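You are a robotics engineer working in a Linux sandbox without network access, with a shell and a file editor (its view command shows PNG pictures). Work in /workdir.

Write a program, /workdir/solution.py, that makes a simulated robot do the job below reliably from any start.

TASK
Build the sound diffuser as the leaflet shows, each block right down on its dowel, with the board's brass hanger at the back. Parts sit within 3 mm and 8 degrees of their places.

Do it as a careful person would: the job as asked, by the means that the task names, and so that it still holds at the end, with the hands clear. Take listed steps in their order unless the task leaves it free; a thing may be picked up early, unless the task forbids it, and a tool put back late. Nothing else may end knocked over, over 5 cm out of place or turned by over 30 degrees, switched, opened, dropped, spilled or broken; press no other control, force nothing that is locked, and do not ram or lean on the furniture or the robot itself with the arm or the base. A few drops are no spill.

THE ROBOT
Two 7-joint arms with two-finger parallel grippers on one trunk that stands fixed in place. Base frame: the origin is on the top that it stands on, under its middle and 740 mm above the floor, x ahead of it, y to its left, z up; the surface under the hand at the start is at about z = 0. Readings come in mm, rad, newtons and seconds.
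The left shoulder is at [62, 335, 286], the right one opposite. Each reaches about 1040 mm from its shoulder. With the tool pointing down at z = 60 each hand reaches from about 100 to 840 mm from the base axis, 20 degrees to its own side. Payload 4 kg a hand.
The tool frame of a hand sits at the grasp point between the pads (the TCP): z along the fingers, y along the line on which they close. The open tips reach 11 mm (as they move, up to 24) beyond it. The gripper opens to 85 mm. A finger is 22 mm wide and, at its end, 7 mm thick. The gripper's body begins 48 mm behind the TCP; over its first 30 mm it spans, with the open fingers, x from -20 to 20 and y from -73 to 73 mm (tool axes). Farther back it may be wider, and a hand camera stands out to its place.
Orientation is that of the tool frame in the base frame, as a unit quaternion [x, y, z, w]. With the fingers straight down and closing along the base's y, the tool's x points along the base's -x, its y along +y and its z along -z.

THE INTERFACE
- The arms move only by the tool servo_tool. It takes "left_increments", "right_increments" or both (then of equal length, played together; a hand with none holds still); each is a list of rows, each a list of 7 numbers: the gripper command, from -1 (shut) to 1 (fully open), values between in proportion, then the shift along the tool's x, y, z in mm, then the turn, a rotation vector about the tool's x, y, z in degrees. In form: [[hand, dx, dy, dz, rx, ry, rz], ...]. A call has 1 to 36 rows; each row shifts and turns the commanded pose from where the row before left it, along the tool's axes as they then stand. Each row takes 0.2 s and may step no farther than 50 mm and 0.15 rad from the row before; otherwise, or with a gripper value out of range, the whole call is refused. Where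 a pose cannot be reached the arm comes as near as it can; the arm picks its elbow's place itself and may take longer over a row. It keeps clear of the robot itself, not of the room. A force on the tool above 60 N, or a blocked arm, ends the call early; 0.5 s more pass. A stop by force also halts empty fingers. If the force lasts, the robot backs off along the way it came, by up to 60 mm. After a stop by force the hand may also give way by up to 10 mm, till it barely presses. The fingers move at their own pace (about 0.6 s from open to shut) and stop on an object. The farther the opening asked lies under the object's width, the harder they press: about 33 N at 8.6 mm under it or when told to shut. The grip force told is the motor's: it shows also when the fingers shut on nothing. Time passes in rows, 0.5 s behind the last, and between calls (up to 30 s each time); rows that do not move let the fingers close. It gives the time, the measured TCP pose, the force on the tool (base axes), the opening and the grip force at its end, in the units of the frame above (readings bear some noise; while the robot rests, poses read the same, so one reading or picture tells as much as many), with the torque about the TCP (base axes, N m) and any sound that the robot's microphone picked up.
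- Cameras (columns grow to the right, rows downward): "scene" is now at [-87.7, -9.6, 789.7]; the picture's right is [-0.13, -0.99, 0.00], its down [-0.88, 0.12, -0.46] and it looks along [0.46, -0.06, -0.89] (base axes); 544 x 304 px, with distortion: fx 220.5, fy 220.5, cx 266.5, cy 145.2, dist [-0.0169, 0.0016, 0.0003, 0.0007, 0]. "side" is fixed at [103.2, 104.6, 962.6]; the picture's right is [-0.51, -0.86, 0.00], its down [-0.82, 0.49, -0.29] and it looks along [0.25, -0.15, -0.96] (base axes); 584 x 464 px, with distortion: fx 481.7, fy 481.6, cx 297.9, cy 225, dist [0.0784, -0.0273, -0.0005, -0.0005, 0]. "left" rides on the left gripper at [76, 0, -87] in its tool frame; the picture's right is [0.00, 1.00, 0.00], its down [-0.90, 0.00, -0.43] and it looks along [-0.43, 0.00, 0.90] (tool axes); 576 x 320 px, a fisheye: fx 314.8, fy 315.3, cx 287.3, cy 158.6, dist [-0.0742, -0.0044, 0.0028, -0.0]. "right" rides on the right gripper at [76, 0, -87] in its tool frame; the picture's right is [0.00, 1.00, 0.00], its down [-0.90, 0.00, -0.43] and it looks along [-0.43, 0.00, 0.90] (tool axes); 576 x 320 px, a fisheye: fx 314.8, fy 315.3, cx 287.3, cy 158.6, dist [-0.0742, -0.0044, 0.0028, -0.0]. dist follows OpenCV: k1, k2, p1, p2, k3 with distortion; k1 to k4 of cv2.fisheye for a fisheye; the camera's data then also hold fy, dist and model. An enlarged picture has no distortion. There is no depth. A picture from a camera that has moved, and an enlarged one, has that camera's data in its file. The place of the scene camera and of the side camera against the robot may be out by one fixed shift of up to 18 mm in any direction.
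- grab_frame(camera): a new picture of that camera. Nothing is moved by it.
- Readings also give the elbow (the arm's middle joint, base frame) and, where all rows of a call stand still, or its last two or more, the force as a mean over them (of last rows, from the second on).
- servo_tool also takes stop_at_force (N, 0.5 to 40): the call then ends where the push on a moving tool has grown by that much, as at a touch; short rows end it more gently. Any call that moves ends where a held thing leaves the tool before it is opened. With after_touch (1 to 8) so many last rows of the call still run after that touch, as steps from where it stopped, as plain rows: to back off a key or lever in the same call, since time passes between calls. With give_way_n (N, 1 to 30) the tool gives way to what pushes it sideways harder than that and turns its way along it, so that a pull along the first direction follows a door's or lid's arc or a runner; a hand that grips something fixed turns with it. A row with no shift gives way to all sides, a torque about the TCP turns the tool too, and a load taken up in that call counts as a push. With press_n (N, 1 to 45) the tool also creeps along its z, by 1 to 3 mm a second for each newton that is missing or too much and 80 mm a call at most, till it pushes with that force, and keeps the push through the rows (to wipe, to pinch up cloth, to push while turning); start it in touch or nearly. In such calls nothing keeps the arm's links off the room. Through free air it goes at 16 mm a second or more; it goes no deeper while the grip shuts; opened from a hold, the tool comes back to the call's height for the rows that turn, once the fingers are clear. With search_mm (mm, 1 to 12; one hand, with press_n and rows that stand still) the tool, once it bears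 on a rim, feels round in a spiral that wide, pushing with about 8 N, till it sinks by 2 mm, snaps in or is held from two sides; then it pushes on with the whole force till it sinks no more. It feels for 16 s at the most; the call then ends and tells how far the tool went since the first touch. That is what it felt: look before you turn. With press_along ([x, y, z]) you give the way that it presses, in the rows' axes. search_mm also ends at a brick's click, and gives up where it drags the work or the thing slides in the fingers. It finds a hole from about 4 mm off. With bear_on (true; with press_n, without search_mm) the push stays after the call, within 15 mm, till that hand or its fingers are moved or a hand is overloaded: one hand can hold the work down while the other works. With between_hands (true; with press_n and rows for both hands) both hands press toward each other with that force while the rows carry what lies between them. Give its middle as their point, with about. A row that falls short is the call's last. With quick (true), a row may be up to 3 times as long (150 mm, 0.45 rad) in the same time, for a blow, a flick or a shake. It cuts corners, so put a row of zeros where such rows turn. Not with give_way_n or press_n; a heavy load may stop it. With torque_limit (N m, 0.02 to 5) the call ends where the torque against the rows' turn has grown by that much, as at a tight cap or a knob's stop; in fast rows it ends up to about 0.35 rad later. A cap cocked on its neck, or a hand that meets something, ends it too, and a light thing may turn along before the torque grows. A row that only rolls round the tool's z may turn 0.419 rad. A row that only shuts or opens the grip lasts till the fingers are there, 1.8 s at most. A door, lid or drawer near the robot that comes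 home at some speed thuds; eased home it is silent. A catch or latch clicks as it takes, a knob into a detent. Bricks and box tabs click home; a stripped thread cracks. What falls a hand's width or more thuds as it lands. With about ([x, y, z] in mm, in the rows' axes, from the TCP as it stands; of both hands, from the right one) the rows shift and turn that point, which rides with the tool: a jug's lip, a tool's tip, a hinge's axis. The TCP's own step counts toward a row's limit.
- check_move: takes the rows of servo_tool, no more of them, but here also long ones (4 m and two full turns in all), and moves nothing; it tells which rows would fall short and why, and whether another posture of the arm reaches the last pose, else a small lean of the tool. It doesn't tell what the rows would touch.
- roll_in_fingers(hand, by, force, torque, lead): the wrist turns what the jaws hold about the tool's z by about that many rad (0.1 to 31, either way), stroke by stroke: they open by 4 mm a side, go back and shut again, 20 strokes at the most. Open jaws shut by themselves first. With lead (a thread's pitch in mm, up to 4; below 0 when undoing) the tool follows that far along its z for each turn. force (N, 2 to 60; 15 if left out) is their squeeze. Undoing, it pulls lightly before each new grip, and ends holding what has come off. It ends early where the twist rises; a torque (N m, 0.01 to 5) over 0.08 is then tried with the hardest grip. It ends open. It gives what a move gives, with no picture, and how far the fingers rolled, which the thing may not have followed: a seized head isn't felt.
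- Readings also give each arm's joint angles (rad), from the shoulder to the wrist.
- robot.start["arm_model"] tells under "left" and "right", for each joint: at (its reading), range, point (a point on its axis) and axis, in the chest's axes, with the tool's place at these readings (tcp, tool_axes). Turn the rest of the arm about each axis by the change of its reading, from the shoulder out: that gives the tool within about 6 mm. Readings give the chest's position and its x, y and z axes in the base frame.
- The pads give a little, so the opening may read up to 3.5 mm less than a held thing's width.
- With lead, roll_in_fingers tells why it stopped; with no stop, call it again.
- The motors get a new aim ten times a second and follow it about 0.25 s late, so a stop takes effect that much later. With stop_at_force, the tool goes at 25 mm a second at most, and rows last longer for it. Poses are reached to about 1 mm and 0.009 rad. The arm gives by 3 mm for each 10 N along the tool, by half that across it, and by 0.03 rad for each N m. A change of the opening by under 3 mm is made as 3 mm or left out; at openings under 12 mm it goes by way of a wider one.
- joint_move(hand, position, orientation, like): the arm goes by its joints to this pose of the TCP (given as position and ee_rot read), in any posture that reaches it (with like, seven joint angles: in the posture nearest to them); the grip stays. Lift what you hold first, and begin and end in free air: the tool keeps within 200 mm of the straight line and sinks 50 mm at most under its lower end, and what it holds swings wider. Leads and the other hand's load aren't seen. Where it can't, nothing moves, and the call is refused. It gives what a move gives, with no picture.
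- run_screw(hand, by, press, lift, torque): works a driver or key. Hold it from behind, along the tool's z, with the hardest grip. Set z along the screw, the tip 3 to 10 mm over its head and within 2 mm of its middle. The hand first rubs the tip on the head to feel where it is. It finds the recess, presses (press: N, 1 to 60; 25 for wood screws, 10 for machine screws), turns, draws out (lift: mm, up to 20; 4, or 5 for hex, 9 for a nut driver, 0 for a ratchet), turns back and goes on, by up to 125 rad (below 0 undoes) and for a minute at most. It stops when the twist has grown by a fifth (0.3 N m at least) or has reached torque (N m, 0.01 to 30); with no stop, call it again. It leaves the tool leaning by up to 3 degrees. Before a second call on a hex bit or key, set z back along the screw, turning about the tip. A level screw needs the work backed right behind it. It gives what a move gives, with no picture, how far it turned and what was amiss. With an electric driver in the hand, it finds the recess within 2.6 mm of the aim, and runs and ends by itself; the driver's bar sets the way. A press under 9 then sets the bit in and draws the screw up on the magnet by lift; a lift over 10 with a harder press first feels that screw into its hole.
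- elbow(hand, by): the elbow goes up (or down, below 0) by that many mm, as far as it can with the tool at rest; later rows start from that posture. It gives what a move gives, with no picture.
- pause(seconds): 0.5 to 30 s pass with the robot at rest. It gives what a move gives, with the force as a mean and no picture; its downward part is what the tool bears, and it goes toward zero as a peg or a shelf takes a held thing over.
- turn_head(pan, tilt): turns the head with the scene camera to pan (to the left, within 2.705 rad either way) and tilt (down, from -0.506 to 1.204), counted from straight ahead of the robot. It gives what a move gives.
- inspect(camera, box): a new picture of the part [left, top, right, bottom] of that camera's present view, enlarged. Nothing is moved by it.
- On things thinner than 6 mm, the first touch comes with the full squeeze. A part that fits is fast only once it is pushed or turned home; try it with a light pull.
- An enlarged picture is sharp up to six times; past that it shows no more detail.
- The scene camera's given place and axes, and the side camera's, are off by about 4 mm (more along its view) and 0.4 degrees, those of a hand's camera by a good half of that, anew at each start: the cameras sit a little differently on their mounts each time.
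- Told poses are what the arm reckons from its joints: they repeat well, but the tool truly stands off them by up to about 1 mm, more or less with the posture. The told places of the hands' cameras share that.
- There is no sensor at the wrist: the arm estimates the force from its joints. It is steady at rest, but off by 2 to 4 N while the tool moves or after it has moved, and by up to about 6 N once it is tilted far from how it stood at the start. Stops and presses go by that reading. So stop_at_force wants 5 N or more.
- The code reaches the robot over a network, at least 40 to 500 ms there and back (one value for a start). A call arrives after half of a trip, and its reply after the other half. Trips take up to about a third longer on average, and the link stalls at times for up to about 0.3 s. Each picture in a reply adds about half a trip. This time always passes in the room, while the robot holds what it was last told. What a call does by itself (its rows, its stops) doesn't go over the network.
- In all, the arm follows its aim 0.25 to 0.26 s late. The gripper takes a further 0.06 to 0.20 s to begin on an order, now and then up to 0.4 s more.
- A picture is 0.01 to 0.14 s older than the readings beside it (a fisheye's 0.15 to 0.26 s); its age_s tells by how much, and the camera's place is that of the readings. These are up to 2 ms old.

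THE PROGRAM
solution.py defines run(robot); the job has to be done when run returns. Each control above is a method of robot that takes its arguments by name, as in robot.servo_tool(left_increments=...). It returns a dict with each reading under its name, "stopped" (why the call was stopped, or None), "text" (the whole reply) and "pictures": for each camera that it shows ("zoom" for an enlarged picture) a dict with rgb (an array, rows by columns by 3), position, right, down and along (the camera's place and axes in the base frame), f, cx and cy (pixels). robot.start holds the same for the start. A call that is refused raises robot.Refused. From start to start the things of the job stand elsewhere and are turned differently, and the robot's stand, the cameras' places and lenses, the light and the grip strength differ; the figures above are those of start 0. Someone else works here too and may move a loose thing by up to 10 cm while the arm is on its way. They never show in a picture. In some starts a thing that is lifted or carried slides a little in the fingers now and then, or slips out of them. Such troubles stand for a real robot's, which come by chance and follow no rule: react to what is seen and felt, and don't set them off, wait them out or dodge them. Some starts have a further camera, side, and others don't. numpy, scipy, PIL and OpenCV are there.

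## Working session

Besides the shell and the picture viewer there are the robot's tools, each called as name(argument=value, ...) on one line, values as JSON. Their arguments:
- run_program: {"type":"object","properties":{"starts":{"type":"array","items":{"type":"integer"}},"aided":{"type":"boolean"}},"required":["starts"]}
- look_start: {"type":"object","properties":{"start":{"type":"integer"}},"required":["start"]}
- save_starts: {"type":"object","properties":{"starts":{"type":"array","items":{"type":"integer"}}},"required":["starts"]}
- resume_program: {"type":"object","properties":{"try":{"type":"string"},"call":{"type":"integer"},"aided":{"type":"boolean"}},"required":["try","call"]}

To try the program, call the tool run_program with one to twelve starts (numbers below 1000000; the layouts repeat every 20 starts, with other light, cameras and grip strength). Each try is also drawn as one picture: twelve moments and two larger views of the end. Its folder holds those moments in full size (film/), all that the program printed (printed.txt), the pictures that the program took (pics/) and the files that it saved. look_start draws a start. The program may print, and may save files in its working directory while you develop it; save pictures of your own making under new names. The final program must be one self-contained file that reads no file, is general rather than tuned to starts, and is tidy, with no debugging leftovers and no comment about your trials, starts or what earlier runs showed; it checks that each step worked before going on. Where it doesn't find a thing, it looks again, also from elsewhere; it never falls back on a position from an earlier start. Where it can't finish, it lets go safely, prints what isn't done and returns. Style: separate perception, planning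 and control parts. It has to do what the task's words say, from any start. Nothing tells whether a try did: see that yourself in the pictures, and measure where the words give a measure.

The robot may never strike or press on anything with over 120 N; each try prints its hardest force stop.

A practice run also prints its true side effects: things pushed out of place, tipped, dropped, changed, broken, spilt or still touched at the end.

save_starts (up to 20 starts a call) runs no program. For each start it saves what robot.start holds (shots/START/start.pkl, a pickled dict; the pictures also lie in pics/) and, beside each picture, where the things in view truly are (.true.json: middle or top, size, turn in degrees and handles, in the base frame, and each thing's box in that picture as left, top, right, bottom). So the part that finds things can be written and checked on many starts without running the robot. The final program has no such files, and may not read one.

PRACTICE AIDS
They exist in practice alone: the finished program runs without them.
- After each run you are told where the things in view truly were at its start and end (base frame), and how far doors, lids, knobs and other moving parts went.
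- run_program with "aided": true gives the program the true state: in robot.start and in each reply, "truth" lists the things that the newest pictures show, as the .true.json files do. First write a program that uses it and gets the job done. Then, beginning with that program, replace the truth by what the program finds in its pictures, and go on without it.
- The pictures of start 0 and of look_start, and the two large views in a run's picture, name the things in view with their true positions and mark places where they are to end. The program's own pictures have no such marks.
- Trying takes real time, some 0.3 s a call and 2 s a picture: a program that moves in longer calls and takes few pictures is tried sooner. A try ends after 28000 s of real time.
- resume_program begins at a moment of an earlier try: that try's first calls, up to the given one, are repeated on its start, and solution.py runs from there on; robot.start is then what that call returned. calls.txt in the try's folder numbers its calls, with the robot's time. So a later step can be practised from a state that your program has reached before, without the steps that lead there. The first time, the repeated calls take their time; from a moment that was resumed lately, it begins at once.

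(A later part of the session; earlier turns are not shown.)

View /workdir/v/sc0.png

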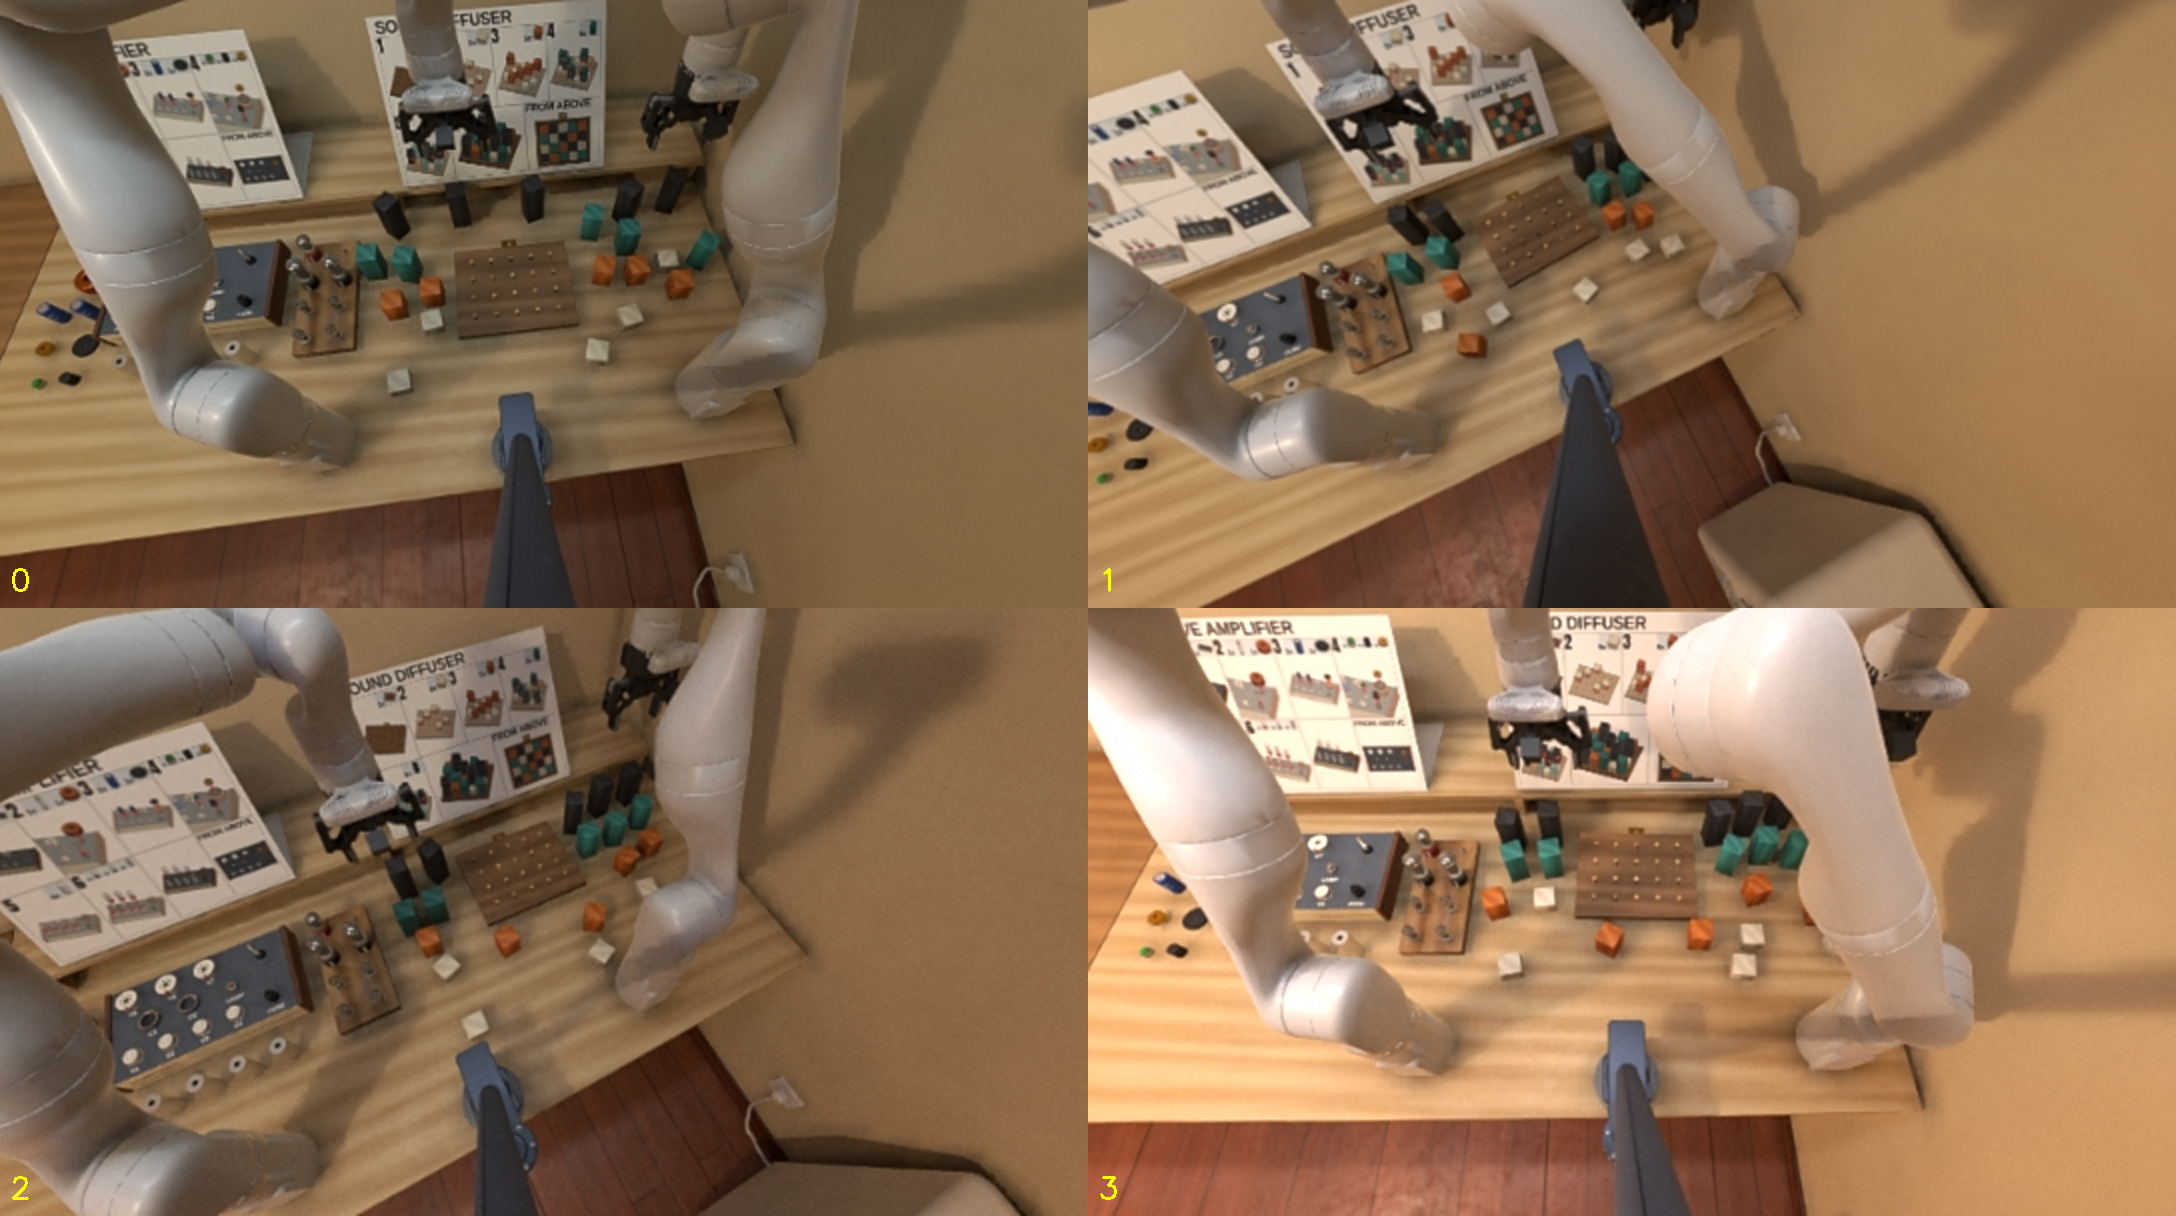

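View /workdir/v/sc1.png

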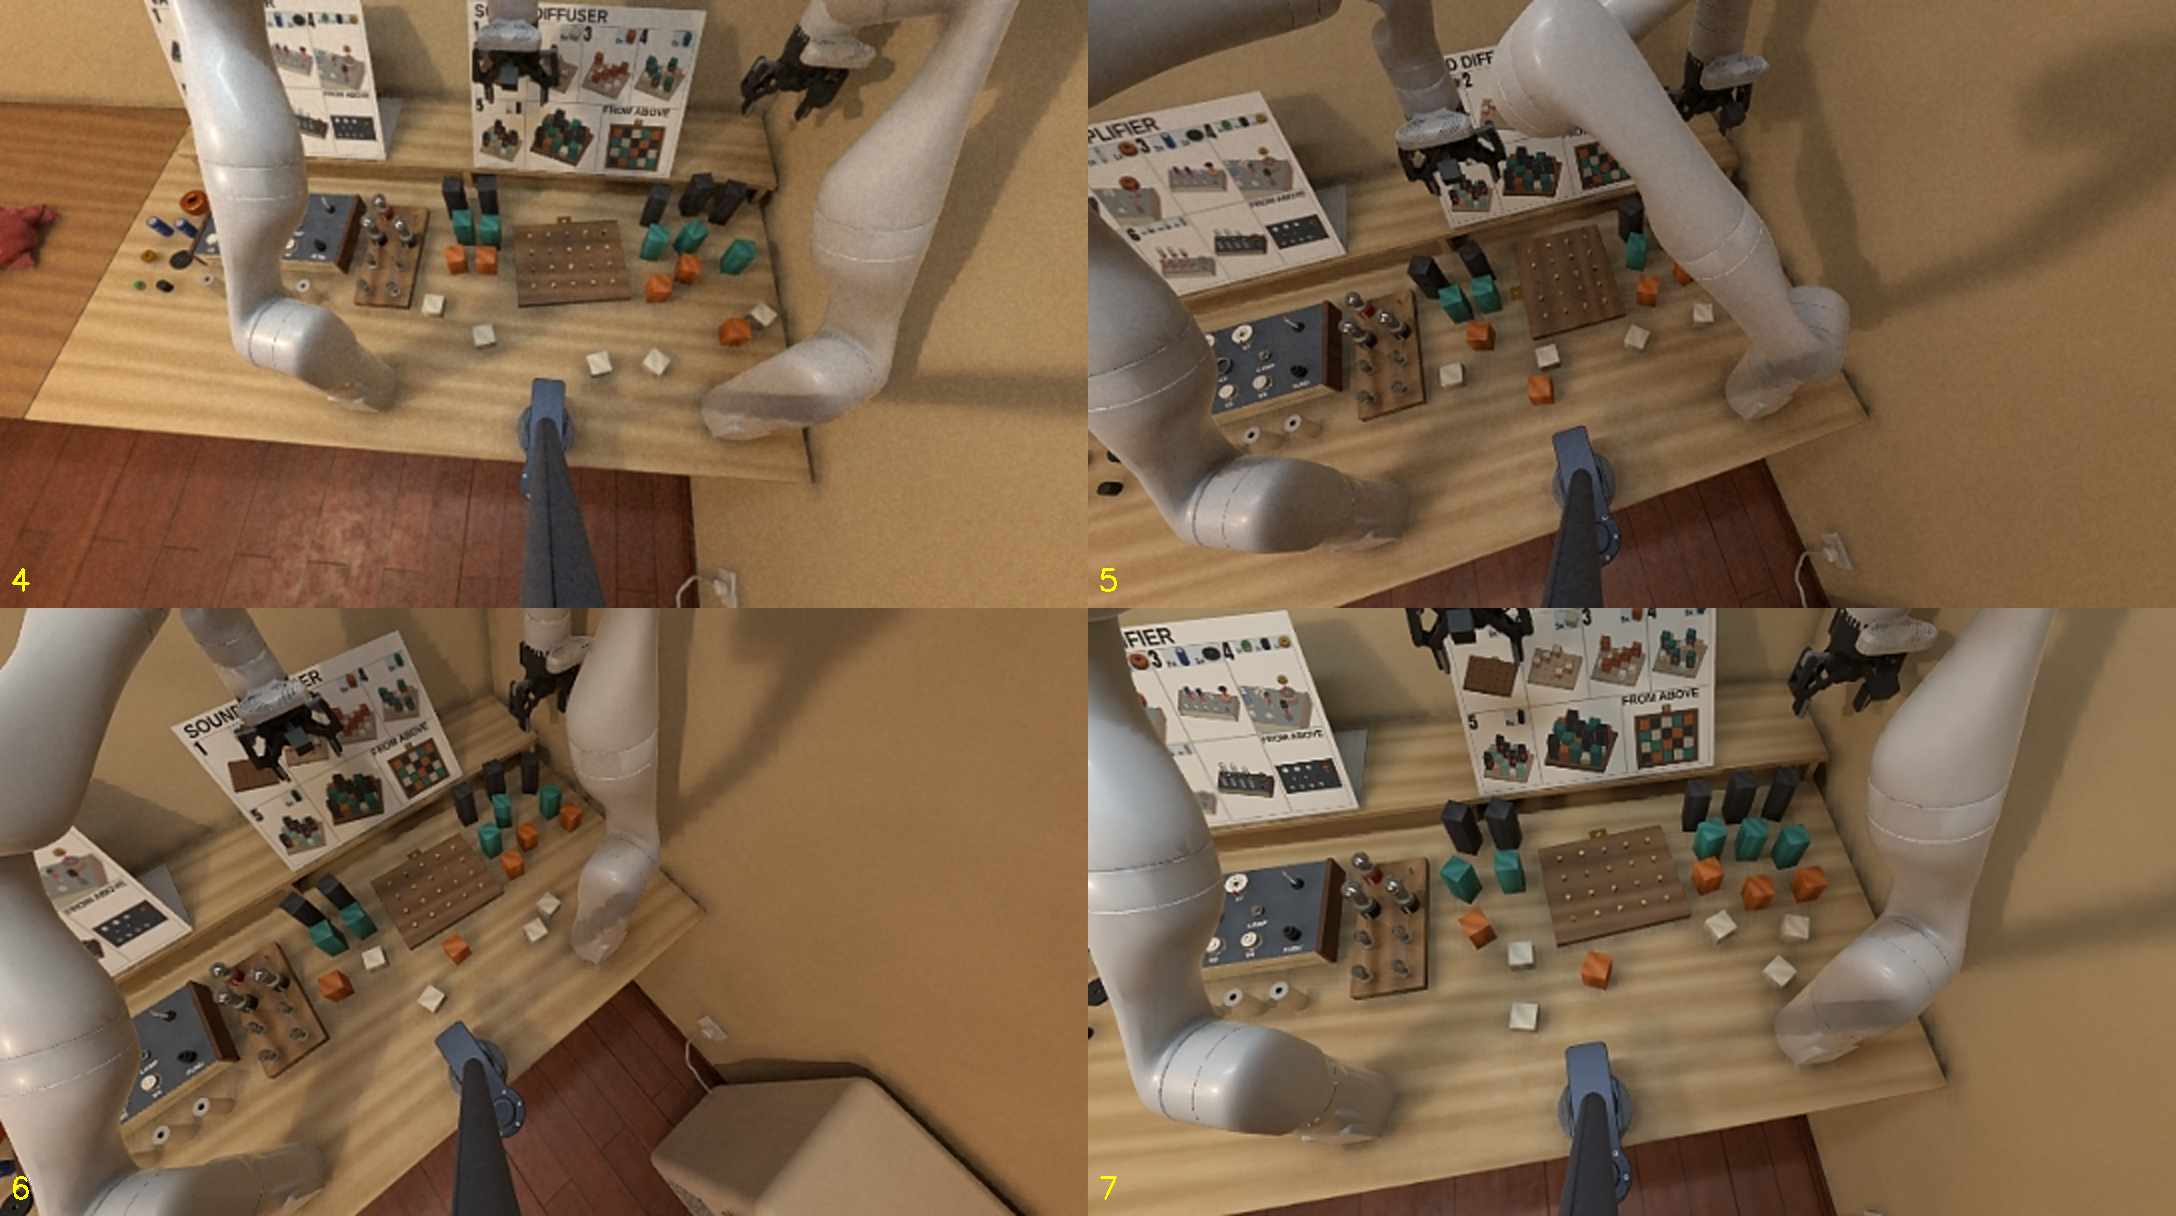

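View /workdir/v/sc2.png

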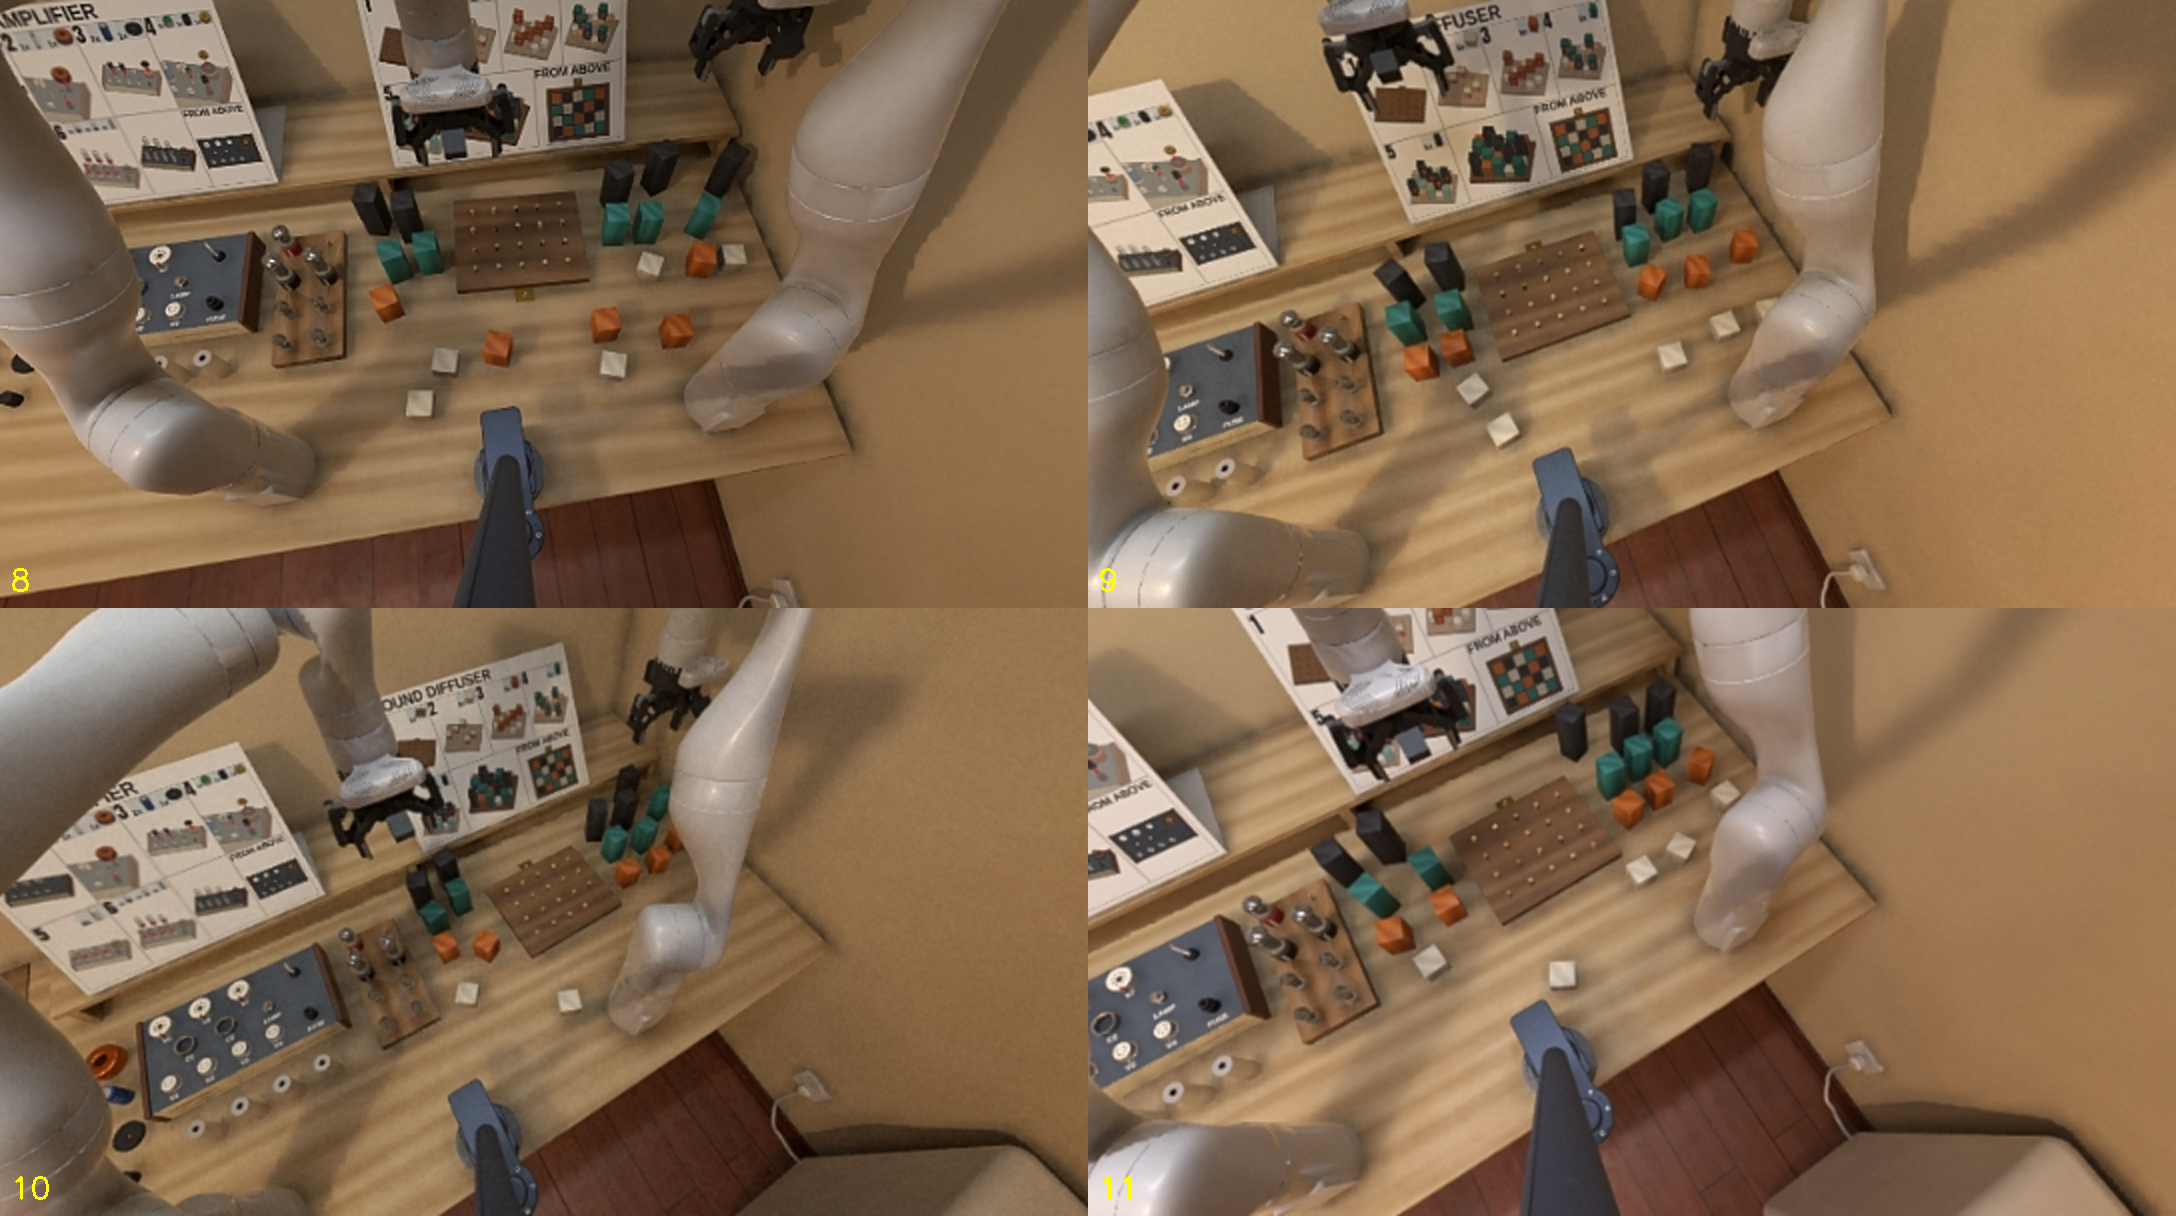

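```bash
cd /workdir; cat > tr.py <<'E'
import json,glob
def truth(s):
    out={}
    for f in glob.glob(f'shots/{s}/pics/*.true.json'):
        for t in json.load(open(f))['things']:
            out[(t['name'],tuple(t.get('centre',t.get('top'))))]=t
    return list(out.values())
if __name__=='__main__':
  for s in range(20):
    T=truth(s)
    print(s,len(T),[ (t['name'],t['centre'],t['size'],t['yaw']) for t in T if 'block' not in t['name']], set(k for t in T for k in t))
    print('    ',[(t['name'][:-6],int(t['centre'][0]),int(t['centre'][1]),int(t['yaw']),t['tilt']) for t in sorted(T,key=lambda t:t['size'][2]) if 'block' in t['name']] if s in(0,1,5) else '')
E
python tr.py
```

```text
0 16 [('dowel board', [321.0, -21.0, 16.0], [230.0, 215.0, 31.0], -91.0)] {'yaw', 'size', 'tilt', 'box', 'foot_top_z', 'centre', 'name'}
     [('shortest', 143, 202, 96, 0), ('shortest', 253, 141, 98, 0), ('shortest', 153, -157, 72, 0), ('shortest', 214, -232, 100, 0), ('short', 293, 210, 94, 0), ('short', 311, 137, 87, 0), ('short', 315, -201, 72, 0), ('short', 305, -265, 91, 0), ('tall', 387, 253, 89, 0), ('tall', 372, 182, 77, 0), ('tall', 423, -197, 74, 0), ('tallest', 485, 211, 135, 0), ('tallest', 496, 74, 94, 0), ('tallest', 490, -82, 106, 0), ('tallest', 455, -278, 124, 0)]
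1 16 [('dowel board', [386.0, -32.0, 16.0], [230.0, 215.0, 31.0], -83.0)] {'yaw', 'size', 'tilt', 'box', 'foot_top_z', 'centre', 'name'}
     [('shortest', 254, 227, 79, 0), ('shortest', 213, 102, 100, 0), ('shortest', 185, -79, 113, 0), ('shortest', 221, -216, 100, 0), ('short', 170, 169, 66, 0), ('short', 302, 164, 96, 0), ('short', 316, -206, 99, 0), ('short', 292, -263, 87, 0), ('tall', 381, 243, 75, 0), ('tall', 381, 162, 63, 0), ('tall', 387, -203, 112, 0), ('tallest', 470, 208, 74, 0), ('tallest', 446, 137, 109, 0), ('tallest', 470, -199, 106, 0), ('tallest', 459, -274, 123, 0)]
2 16 [('dowel board', [406.0, -238.0, 16.0], [230.0, 215.0, 31.0], -90.0)] {'yaw', 'size', 'tilt', 'box', 'foot_top_z', 'centre', 'name'}
     
3 16 [('dowel board', [392.0, -28.0, 16.0], [230.0, 215.0, 31.0], -92.0)] {'yaw', 'size', 'tilt', 'box', 'foot_top_z', 'centre', 'name'}
     
4 16 [('dowel board', [361.0, -29.0, 16.0], [230.0, 215.0, 31.0], -82.0)] {'yaw', 'size', 'tilt', 'box', 'foot_top_z', 'centre', 'name'}
     
5 16 [('dowel board', [393.0, -57.0, 16.0], [230.0, 215.0, 31.0], -1.0)] {'yaw', 'size', 'tilt', 'box', 'foot_top_z', 'centre', 'name'}
     [('shortest', 249, 182, 87, 0), ('shortest', 232, 8, 91, 0), ('shortest', 218, -163, 49, 0), ('shortest', 228, -302, 71, 0), ('short', 172, 32, 78, 0), ('short', 308, 118, 74, 0), ('short', 304, -215, -117, 0), ('short', 328, -307, 105, 0), ('tall', 382, 151, 92, 0), ('tall', 385, 91, 88, 0), ('tall', 392, -221, 59, 0), ('tallest', 449, 191, 66, 0), ('tallest', 452, 97, 112, 0), ('tallest', 462, -230, 109, 0), ('tallest', 481, -325, 100, 0)]
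6 16 [('dowel board', [375.0, -141.0, 16.0], [230.0, 215.0, 31.0], -93.0)] {'yaw', 'size', 'tilt', 'box', 'foot_top_z', 'centre', 'name'}
     
7 16 [('dowel board', [374.0, -78.0, 16.0], [230.0, 215.0, 31.0], -85.0)] {'yaw', 'size', 'tilt', 'box', 'foot_top_z', 'centre', 'name'}
     
8 16 [('dowel board', [383.0, -71.0, 16.0], [230.0, 215.0, 31.0], 87.0)] {'yaw', 'size', 'tilt', 'box', 'foot_top_z', 'centre', 'name'}
     
9 16 [('dowel board', [373.0, -80.0, 16.0], [230.0, 215.0, 31.0], -90.0)] {'yaw', 'size', 'tilt', 'box', 'foot_top_z', 'centre', 'name'}
     
10 16 [('dowel board', [352.0, -327.0, 16.0], [230.0, 215.0, 31.0], -87.0)] {'yaw', 'size', 'tilt', 'box', 'foot_top_z', 'centre', 'name'}
     
11 16 [('dowel board', [347.0, -136.0, 16.0], [230.0, 215.0, 31.0], -88.0)] {'yaw', 'size', 'tilt', 'box', 'foot_top_z', 'centre', 'name'}
     
12 16 [('dowel board', [384.0, -30.0, 16.0], [230.0, 215.0, 31.0], -2.0)] {'yaw', 'size', 'tilt', 'box', 'foot_top_z', 'centre', 'name'}
     
13 16 [('dowel board', [373.0, -37.0, 16.0], [230.0, 215.0, 31.0], -93.0)] {'yaw', 'size', 'tilt', 'box', 'foot_top_z', 'centre', 'name'}
     
14 16 [('dowel board', [329.0, -19.0, 16.0], [230.0, 215.0, 31.0], -90.0)] {'yaw', 'size', 'tilt', 'box', 'foot_top_z', 'centre', 'name'}
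     
15 16 [('dowel board', [319.0, -33.0, 16.0], [230.0, 215.0, 31.0], -93.0)] {'yaw', 'size', 'tilt', 'box', 'foot_top_z', 'centre', 'name'}
     
16 16 [('dowel board', [388.0, -31.0, 16.0], [230.0, 215.0, 31.0], -85.0)] {'yaw', 'size', 'tilt', 'box', 'foot_top_z', 'centre', 'name'}
     
17 16 [('dowel board', [297.0, -29.0, 16.0], [230.0, 215.0, 31.0], -88.0)] {'yaw', 'size', 'tilt', 'box', 'foot_top_z', 'centre', 'name'}
     
18 16 [('dowel board', [400.0, -31.0, 16.0], [230.0, 215.0, 31.0], -91.0)] {'yaw', 'size', 'tilt', 'box', 'foot_top_z', 'centre', 'name'}
     
19 16 [('dowel board', [299.0, -76.0, 16.0], [230.0, 215.0, 31.0], -83.0)] {'yaw', 'size', 'tilt', 'box', 'foot_top_z', 'centre', 'name'}
     
```

look_start(start=5)

```text
time_s: 0.0
left_position: [456.9, 52.8, 273.3]
left_ee_rot: [-0.001, 1.0, 0.0, 0.0]
left_ft_force: [0.0, 0.0, 0.0]
left_torque: [0.0, 0.0, 0.0]
left_opening: 85.2
left_finger_force: 0.0
left_joint angles: [0.393, 0.471, -0.344, 1.384, 0.159, 1.312, 2.4]
left_elbow: [237.0, 263.0, 662.0]
right_position: [429.3, -333.0, 288.9]
right_ee_rot: [-0.001, 1.0, 0.0, 0.001]
right_ft_force: [0.0, 0.0, 0.0]
right_torque: [0.0, 0.0, 0.0]
right_opening: 85.2
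right_finger_force: 0.0
right_joint angles: [-2.231, -0.789, -1.321, 1.705, -0.763, 1.649, -2.21]
right_elbow: [238.0, -84.0, 578.0]
chest position: [0.1, -0.1, 285.9]
chest axes: [[1.0, 0.0004, 0.0], [-0.0004, 1.0, 0.0], [0.0, 0.0, 1.0]]
head pan, tilt: [-0.305, 1.065]
pictures: runs/002_start5/pics/000_scene.png, runs/002_start5/pics/000_right.png, runs/002_start5/pics/000_left.png, runs/002_start5/pics/000_side.png
```

View /workdir/runs/002_start5/pics/000_side.png

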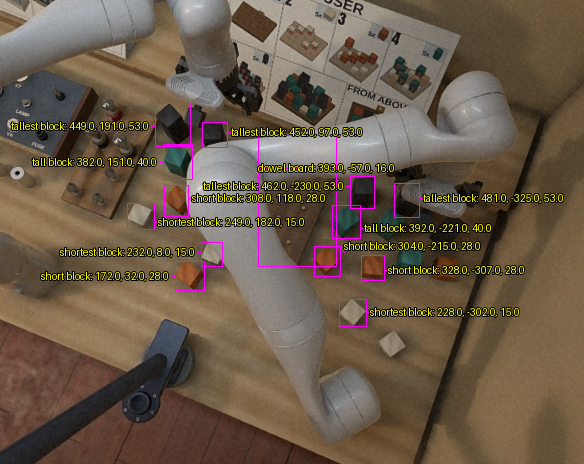

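View /workdir/v/sc3.png

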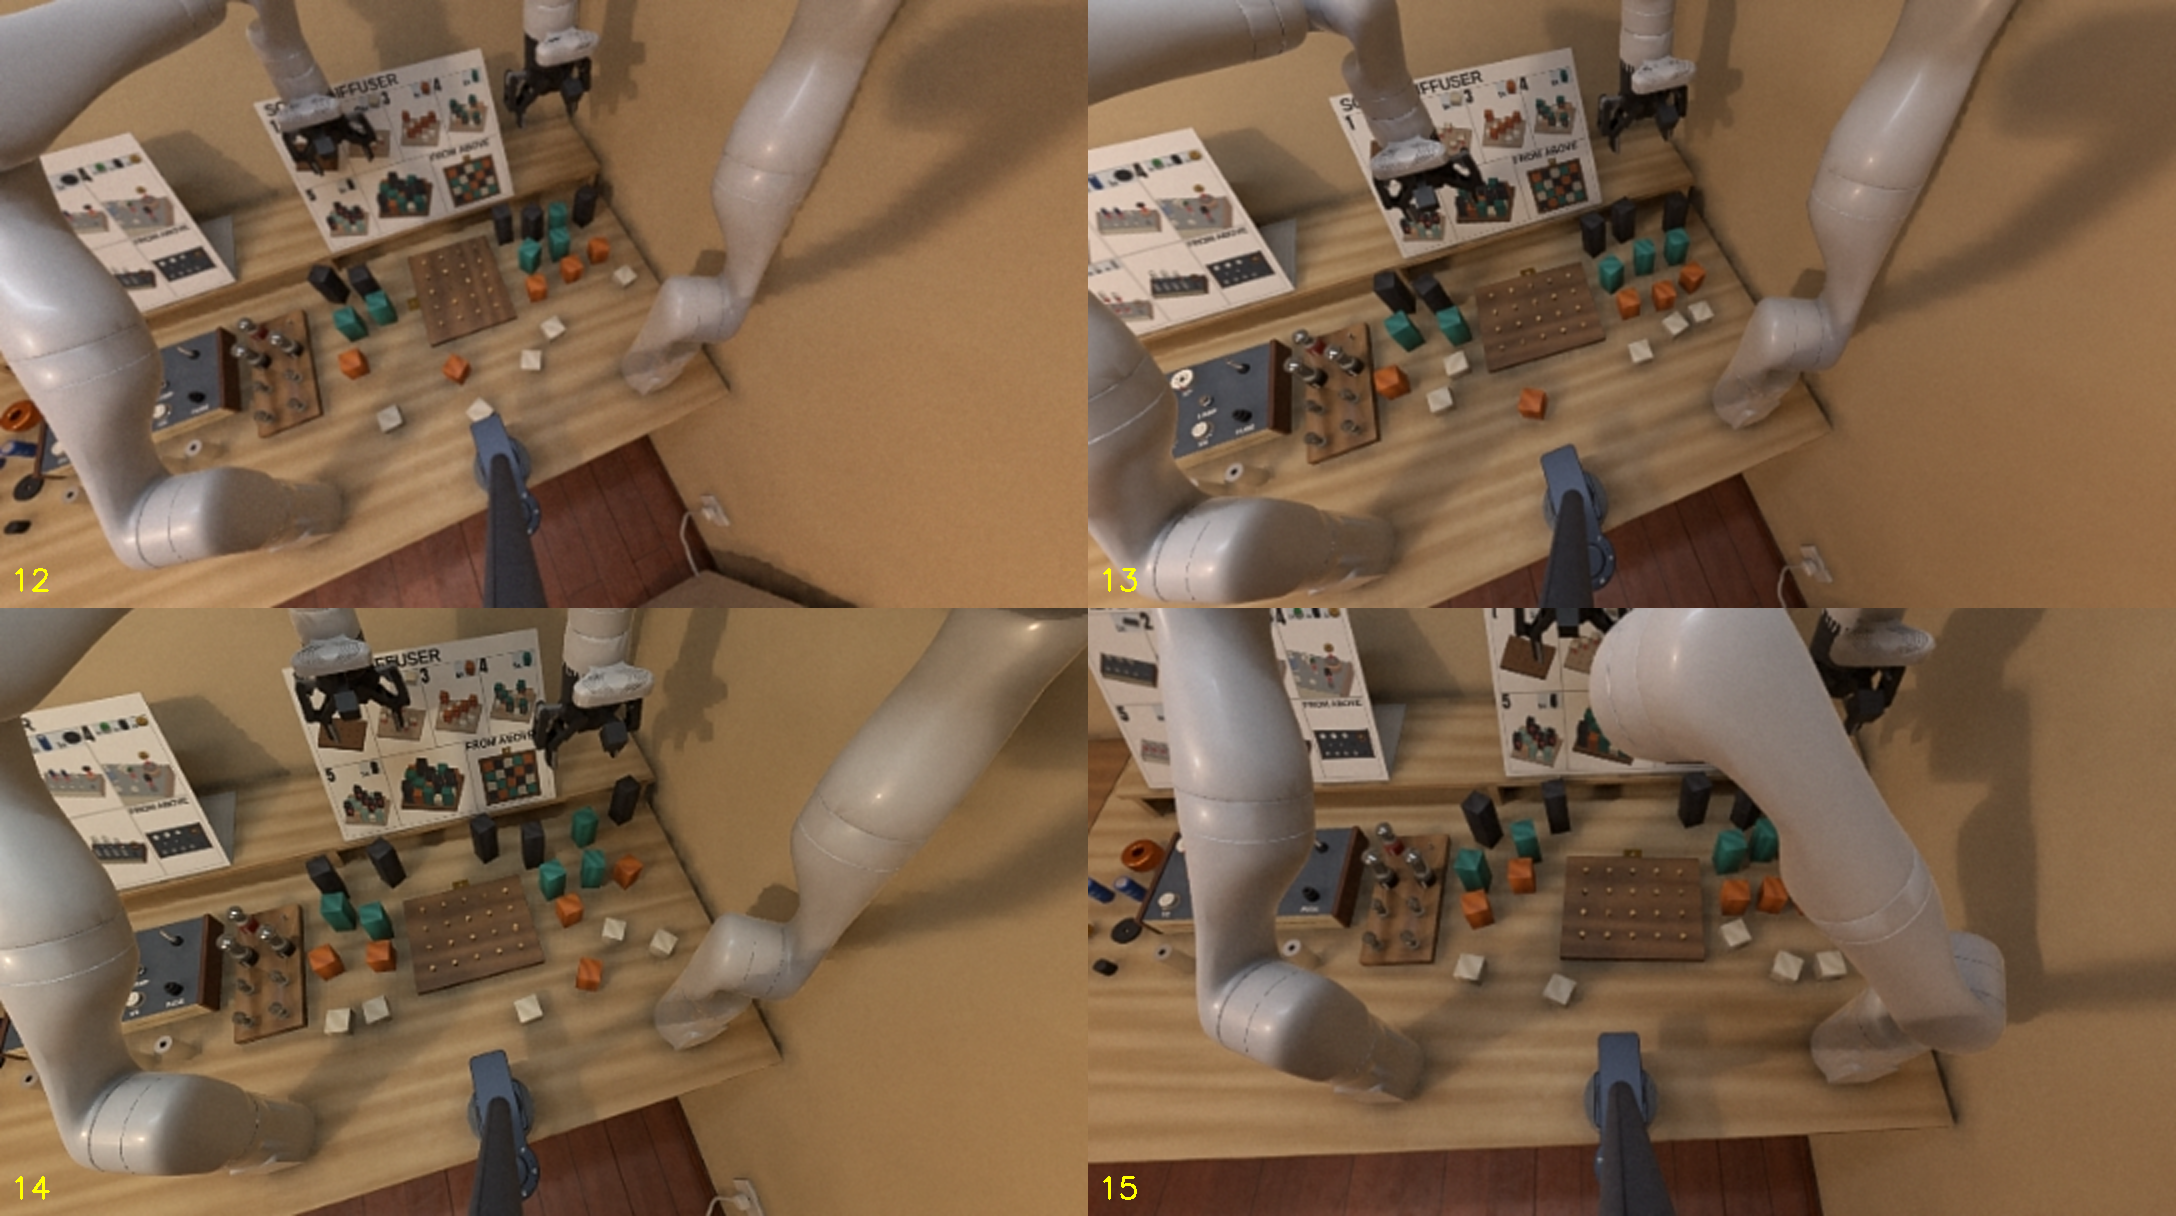

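View /workdir/v/sc4.png

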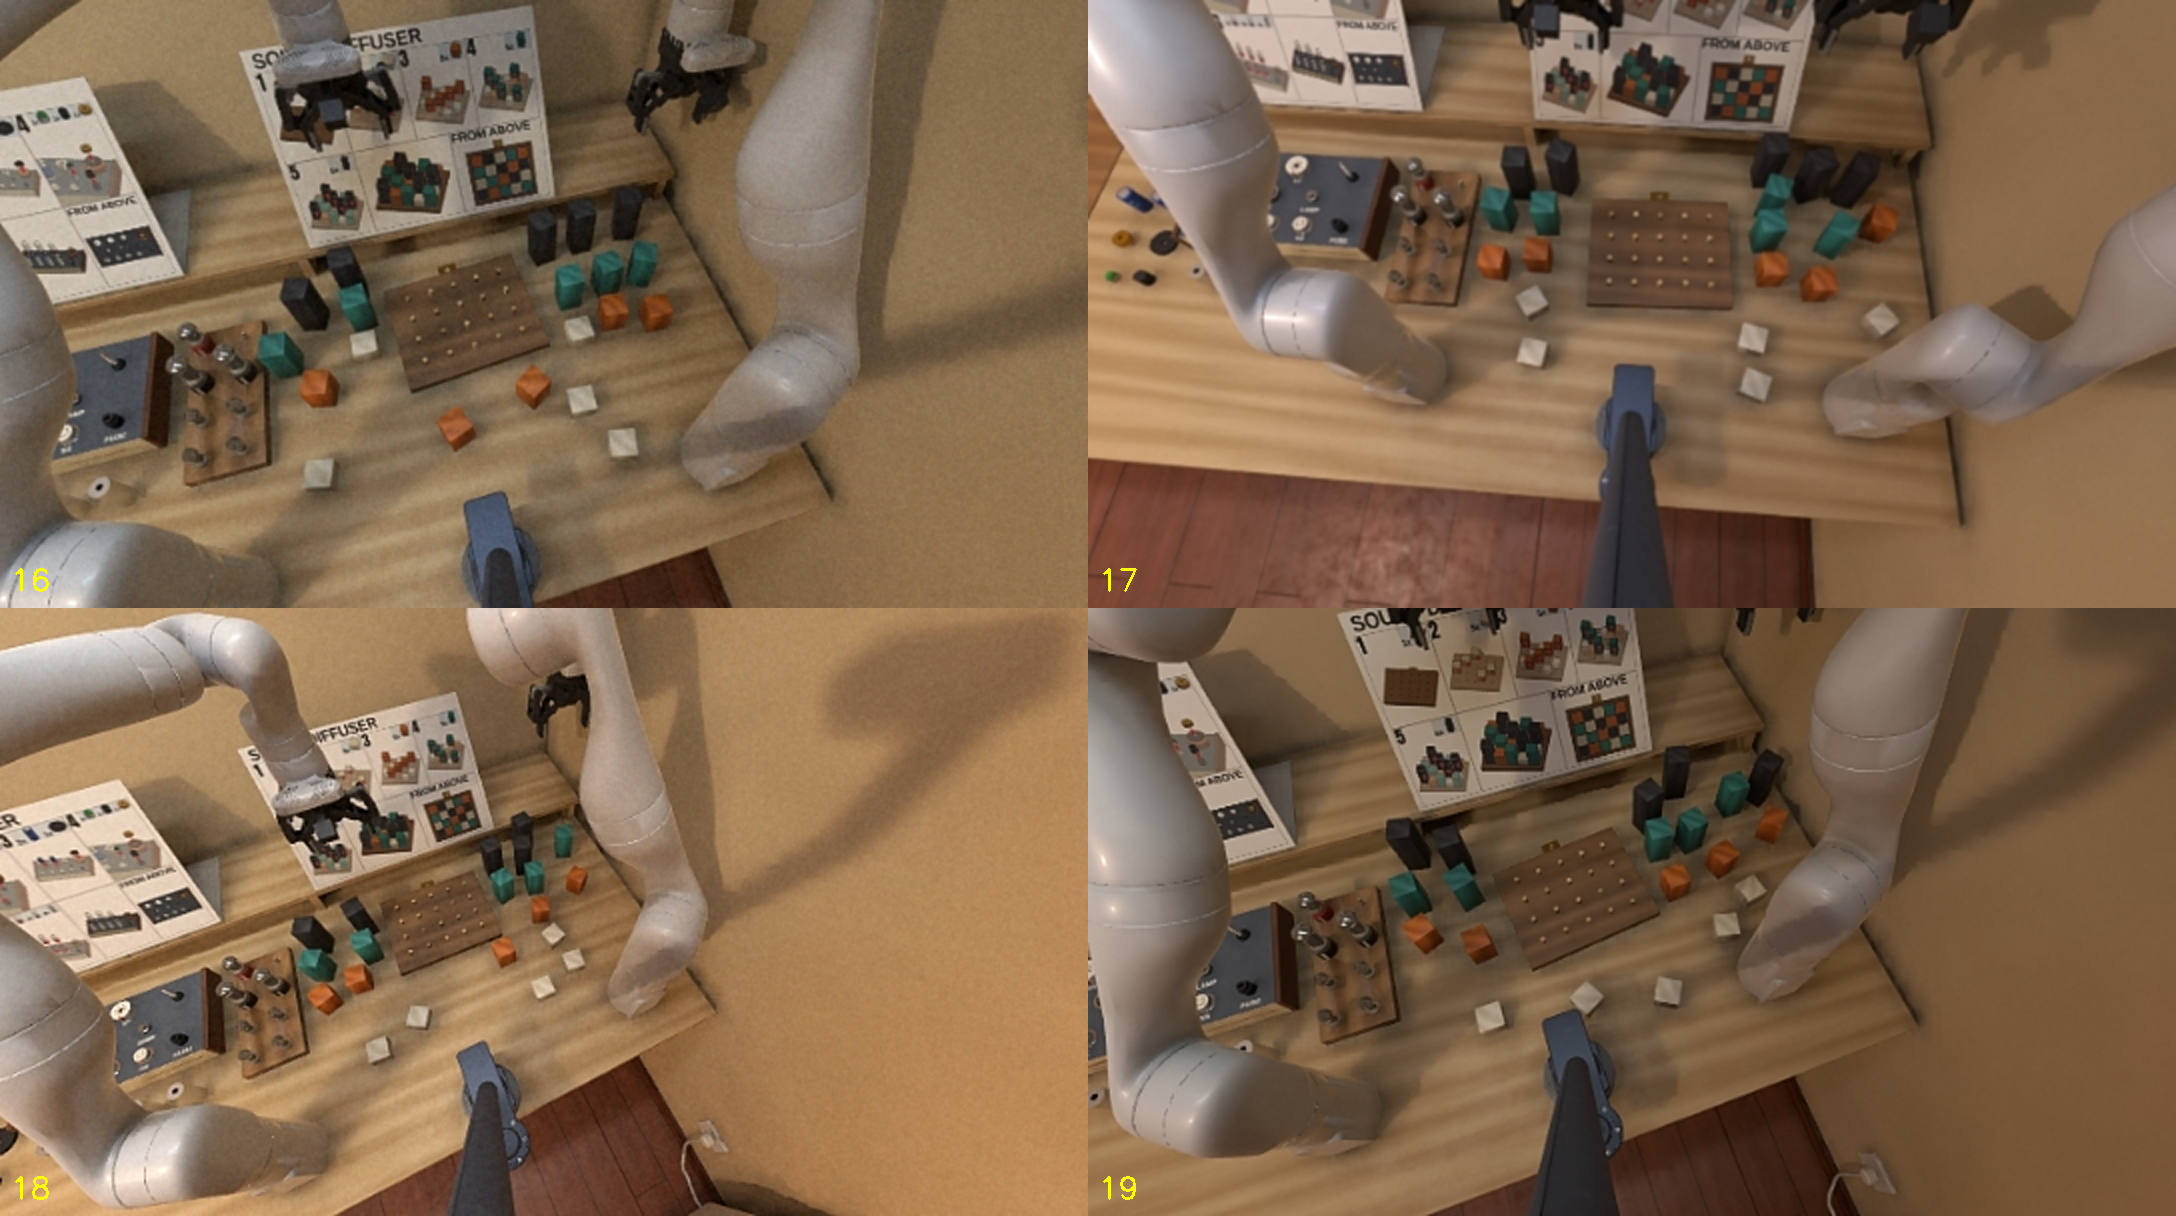

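```bash
cd /workdir; cat > solution.py <<'E'
import numpy as np, cv2, pickle
from scipy.spatial.transform import Rotation as Rot
def proj(p,X):
    R=np.array([p['right'],p['down'],p['along']]); q=(np.atleast_2d(X)-p['position'])@R.T
    return np.c_[p['cx']+p['f']*q[:,0]/q[:,2],p['cy']+p['f']*q[:,1]/q[:,2]]
def run(robot):
    s=robot.start
    r=robot.servo_tool(left_increments=[[1,10,30,0,0,0,0]]*8)
    print(r['text']); print(list(r['pictures']))
    r=robot.turn_head(pan=-0.1,tilt=0.85)
    print(r['text']); print(list(r['pictures']))
    r=robot.grab_frame(camera='scene'); print(r['text'])
    p=r['pictures']['scene']
    for X,w in (([620,-60,230],70),([600,-170,160],30),([650,60,300],30),([390,-57,10],45),([350,-250,40],45)):
        u,v=proj(p,X)[0]
        r=robot.inspect(camera='scene',box=[int(u-w),int(v-w*.75),int(u+w),int(v+w*.75)])
        z=r['pictures']['zoom']; print({a:(b if a!='rgb' else b.shape) for a,b in z.items()})
    print(r['text'])
    r=robot.servo_tool(left_increments=[[1,10,-20,12,0,0,0]]*8)
    r=robot.grab_frame(camera='left')
    r=robot.inspect(camera='left',box=[150,40,430,250])
    z=r['pictures']['zoom']; print({a:(b if a!='rgb' else b.shape) for a,b in z.items()})
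    r=robot.inspect(camera='left',box=[0,0,576,320])
    z=r['pictures']['zoom']; print({a:(b if a!='rgb' else b.shape) for a,b in z.items()})
    print(r['text'])
    print(r.get('truth'))
E
```

```text
(no output)
```

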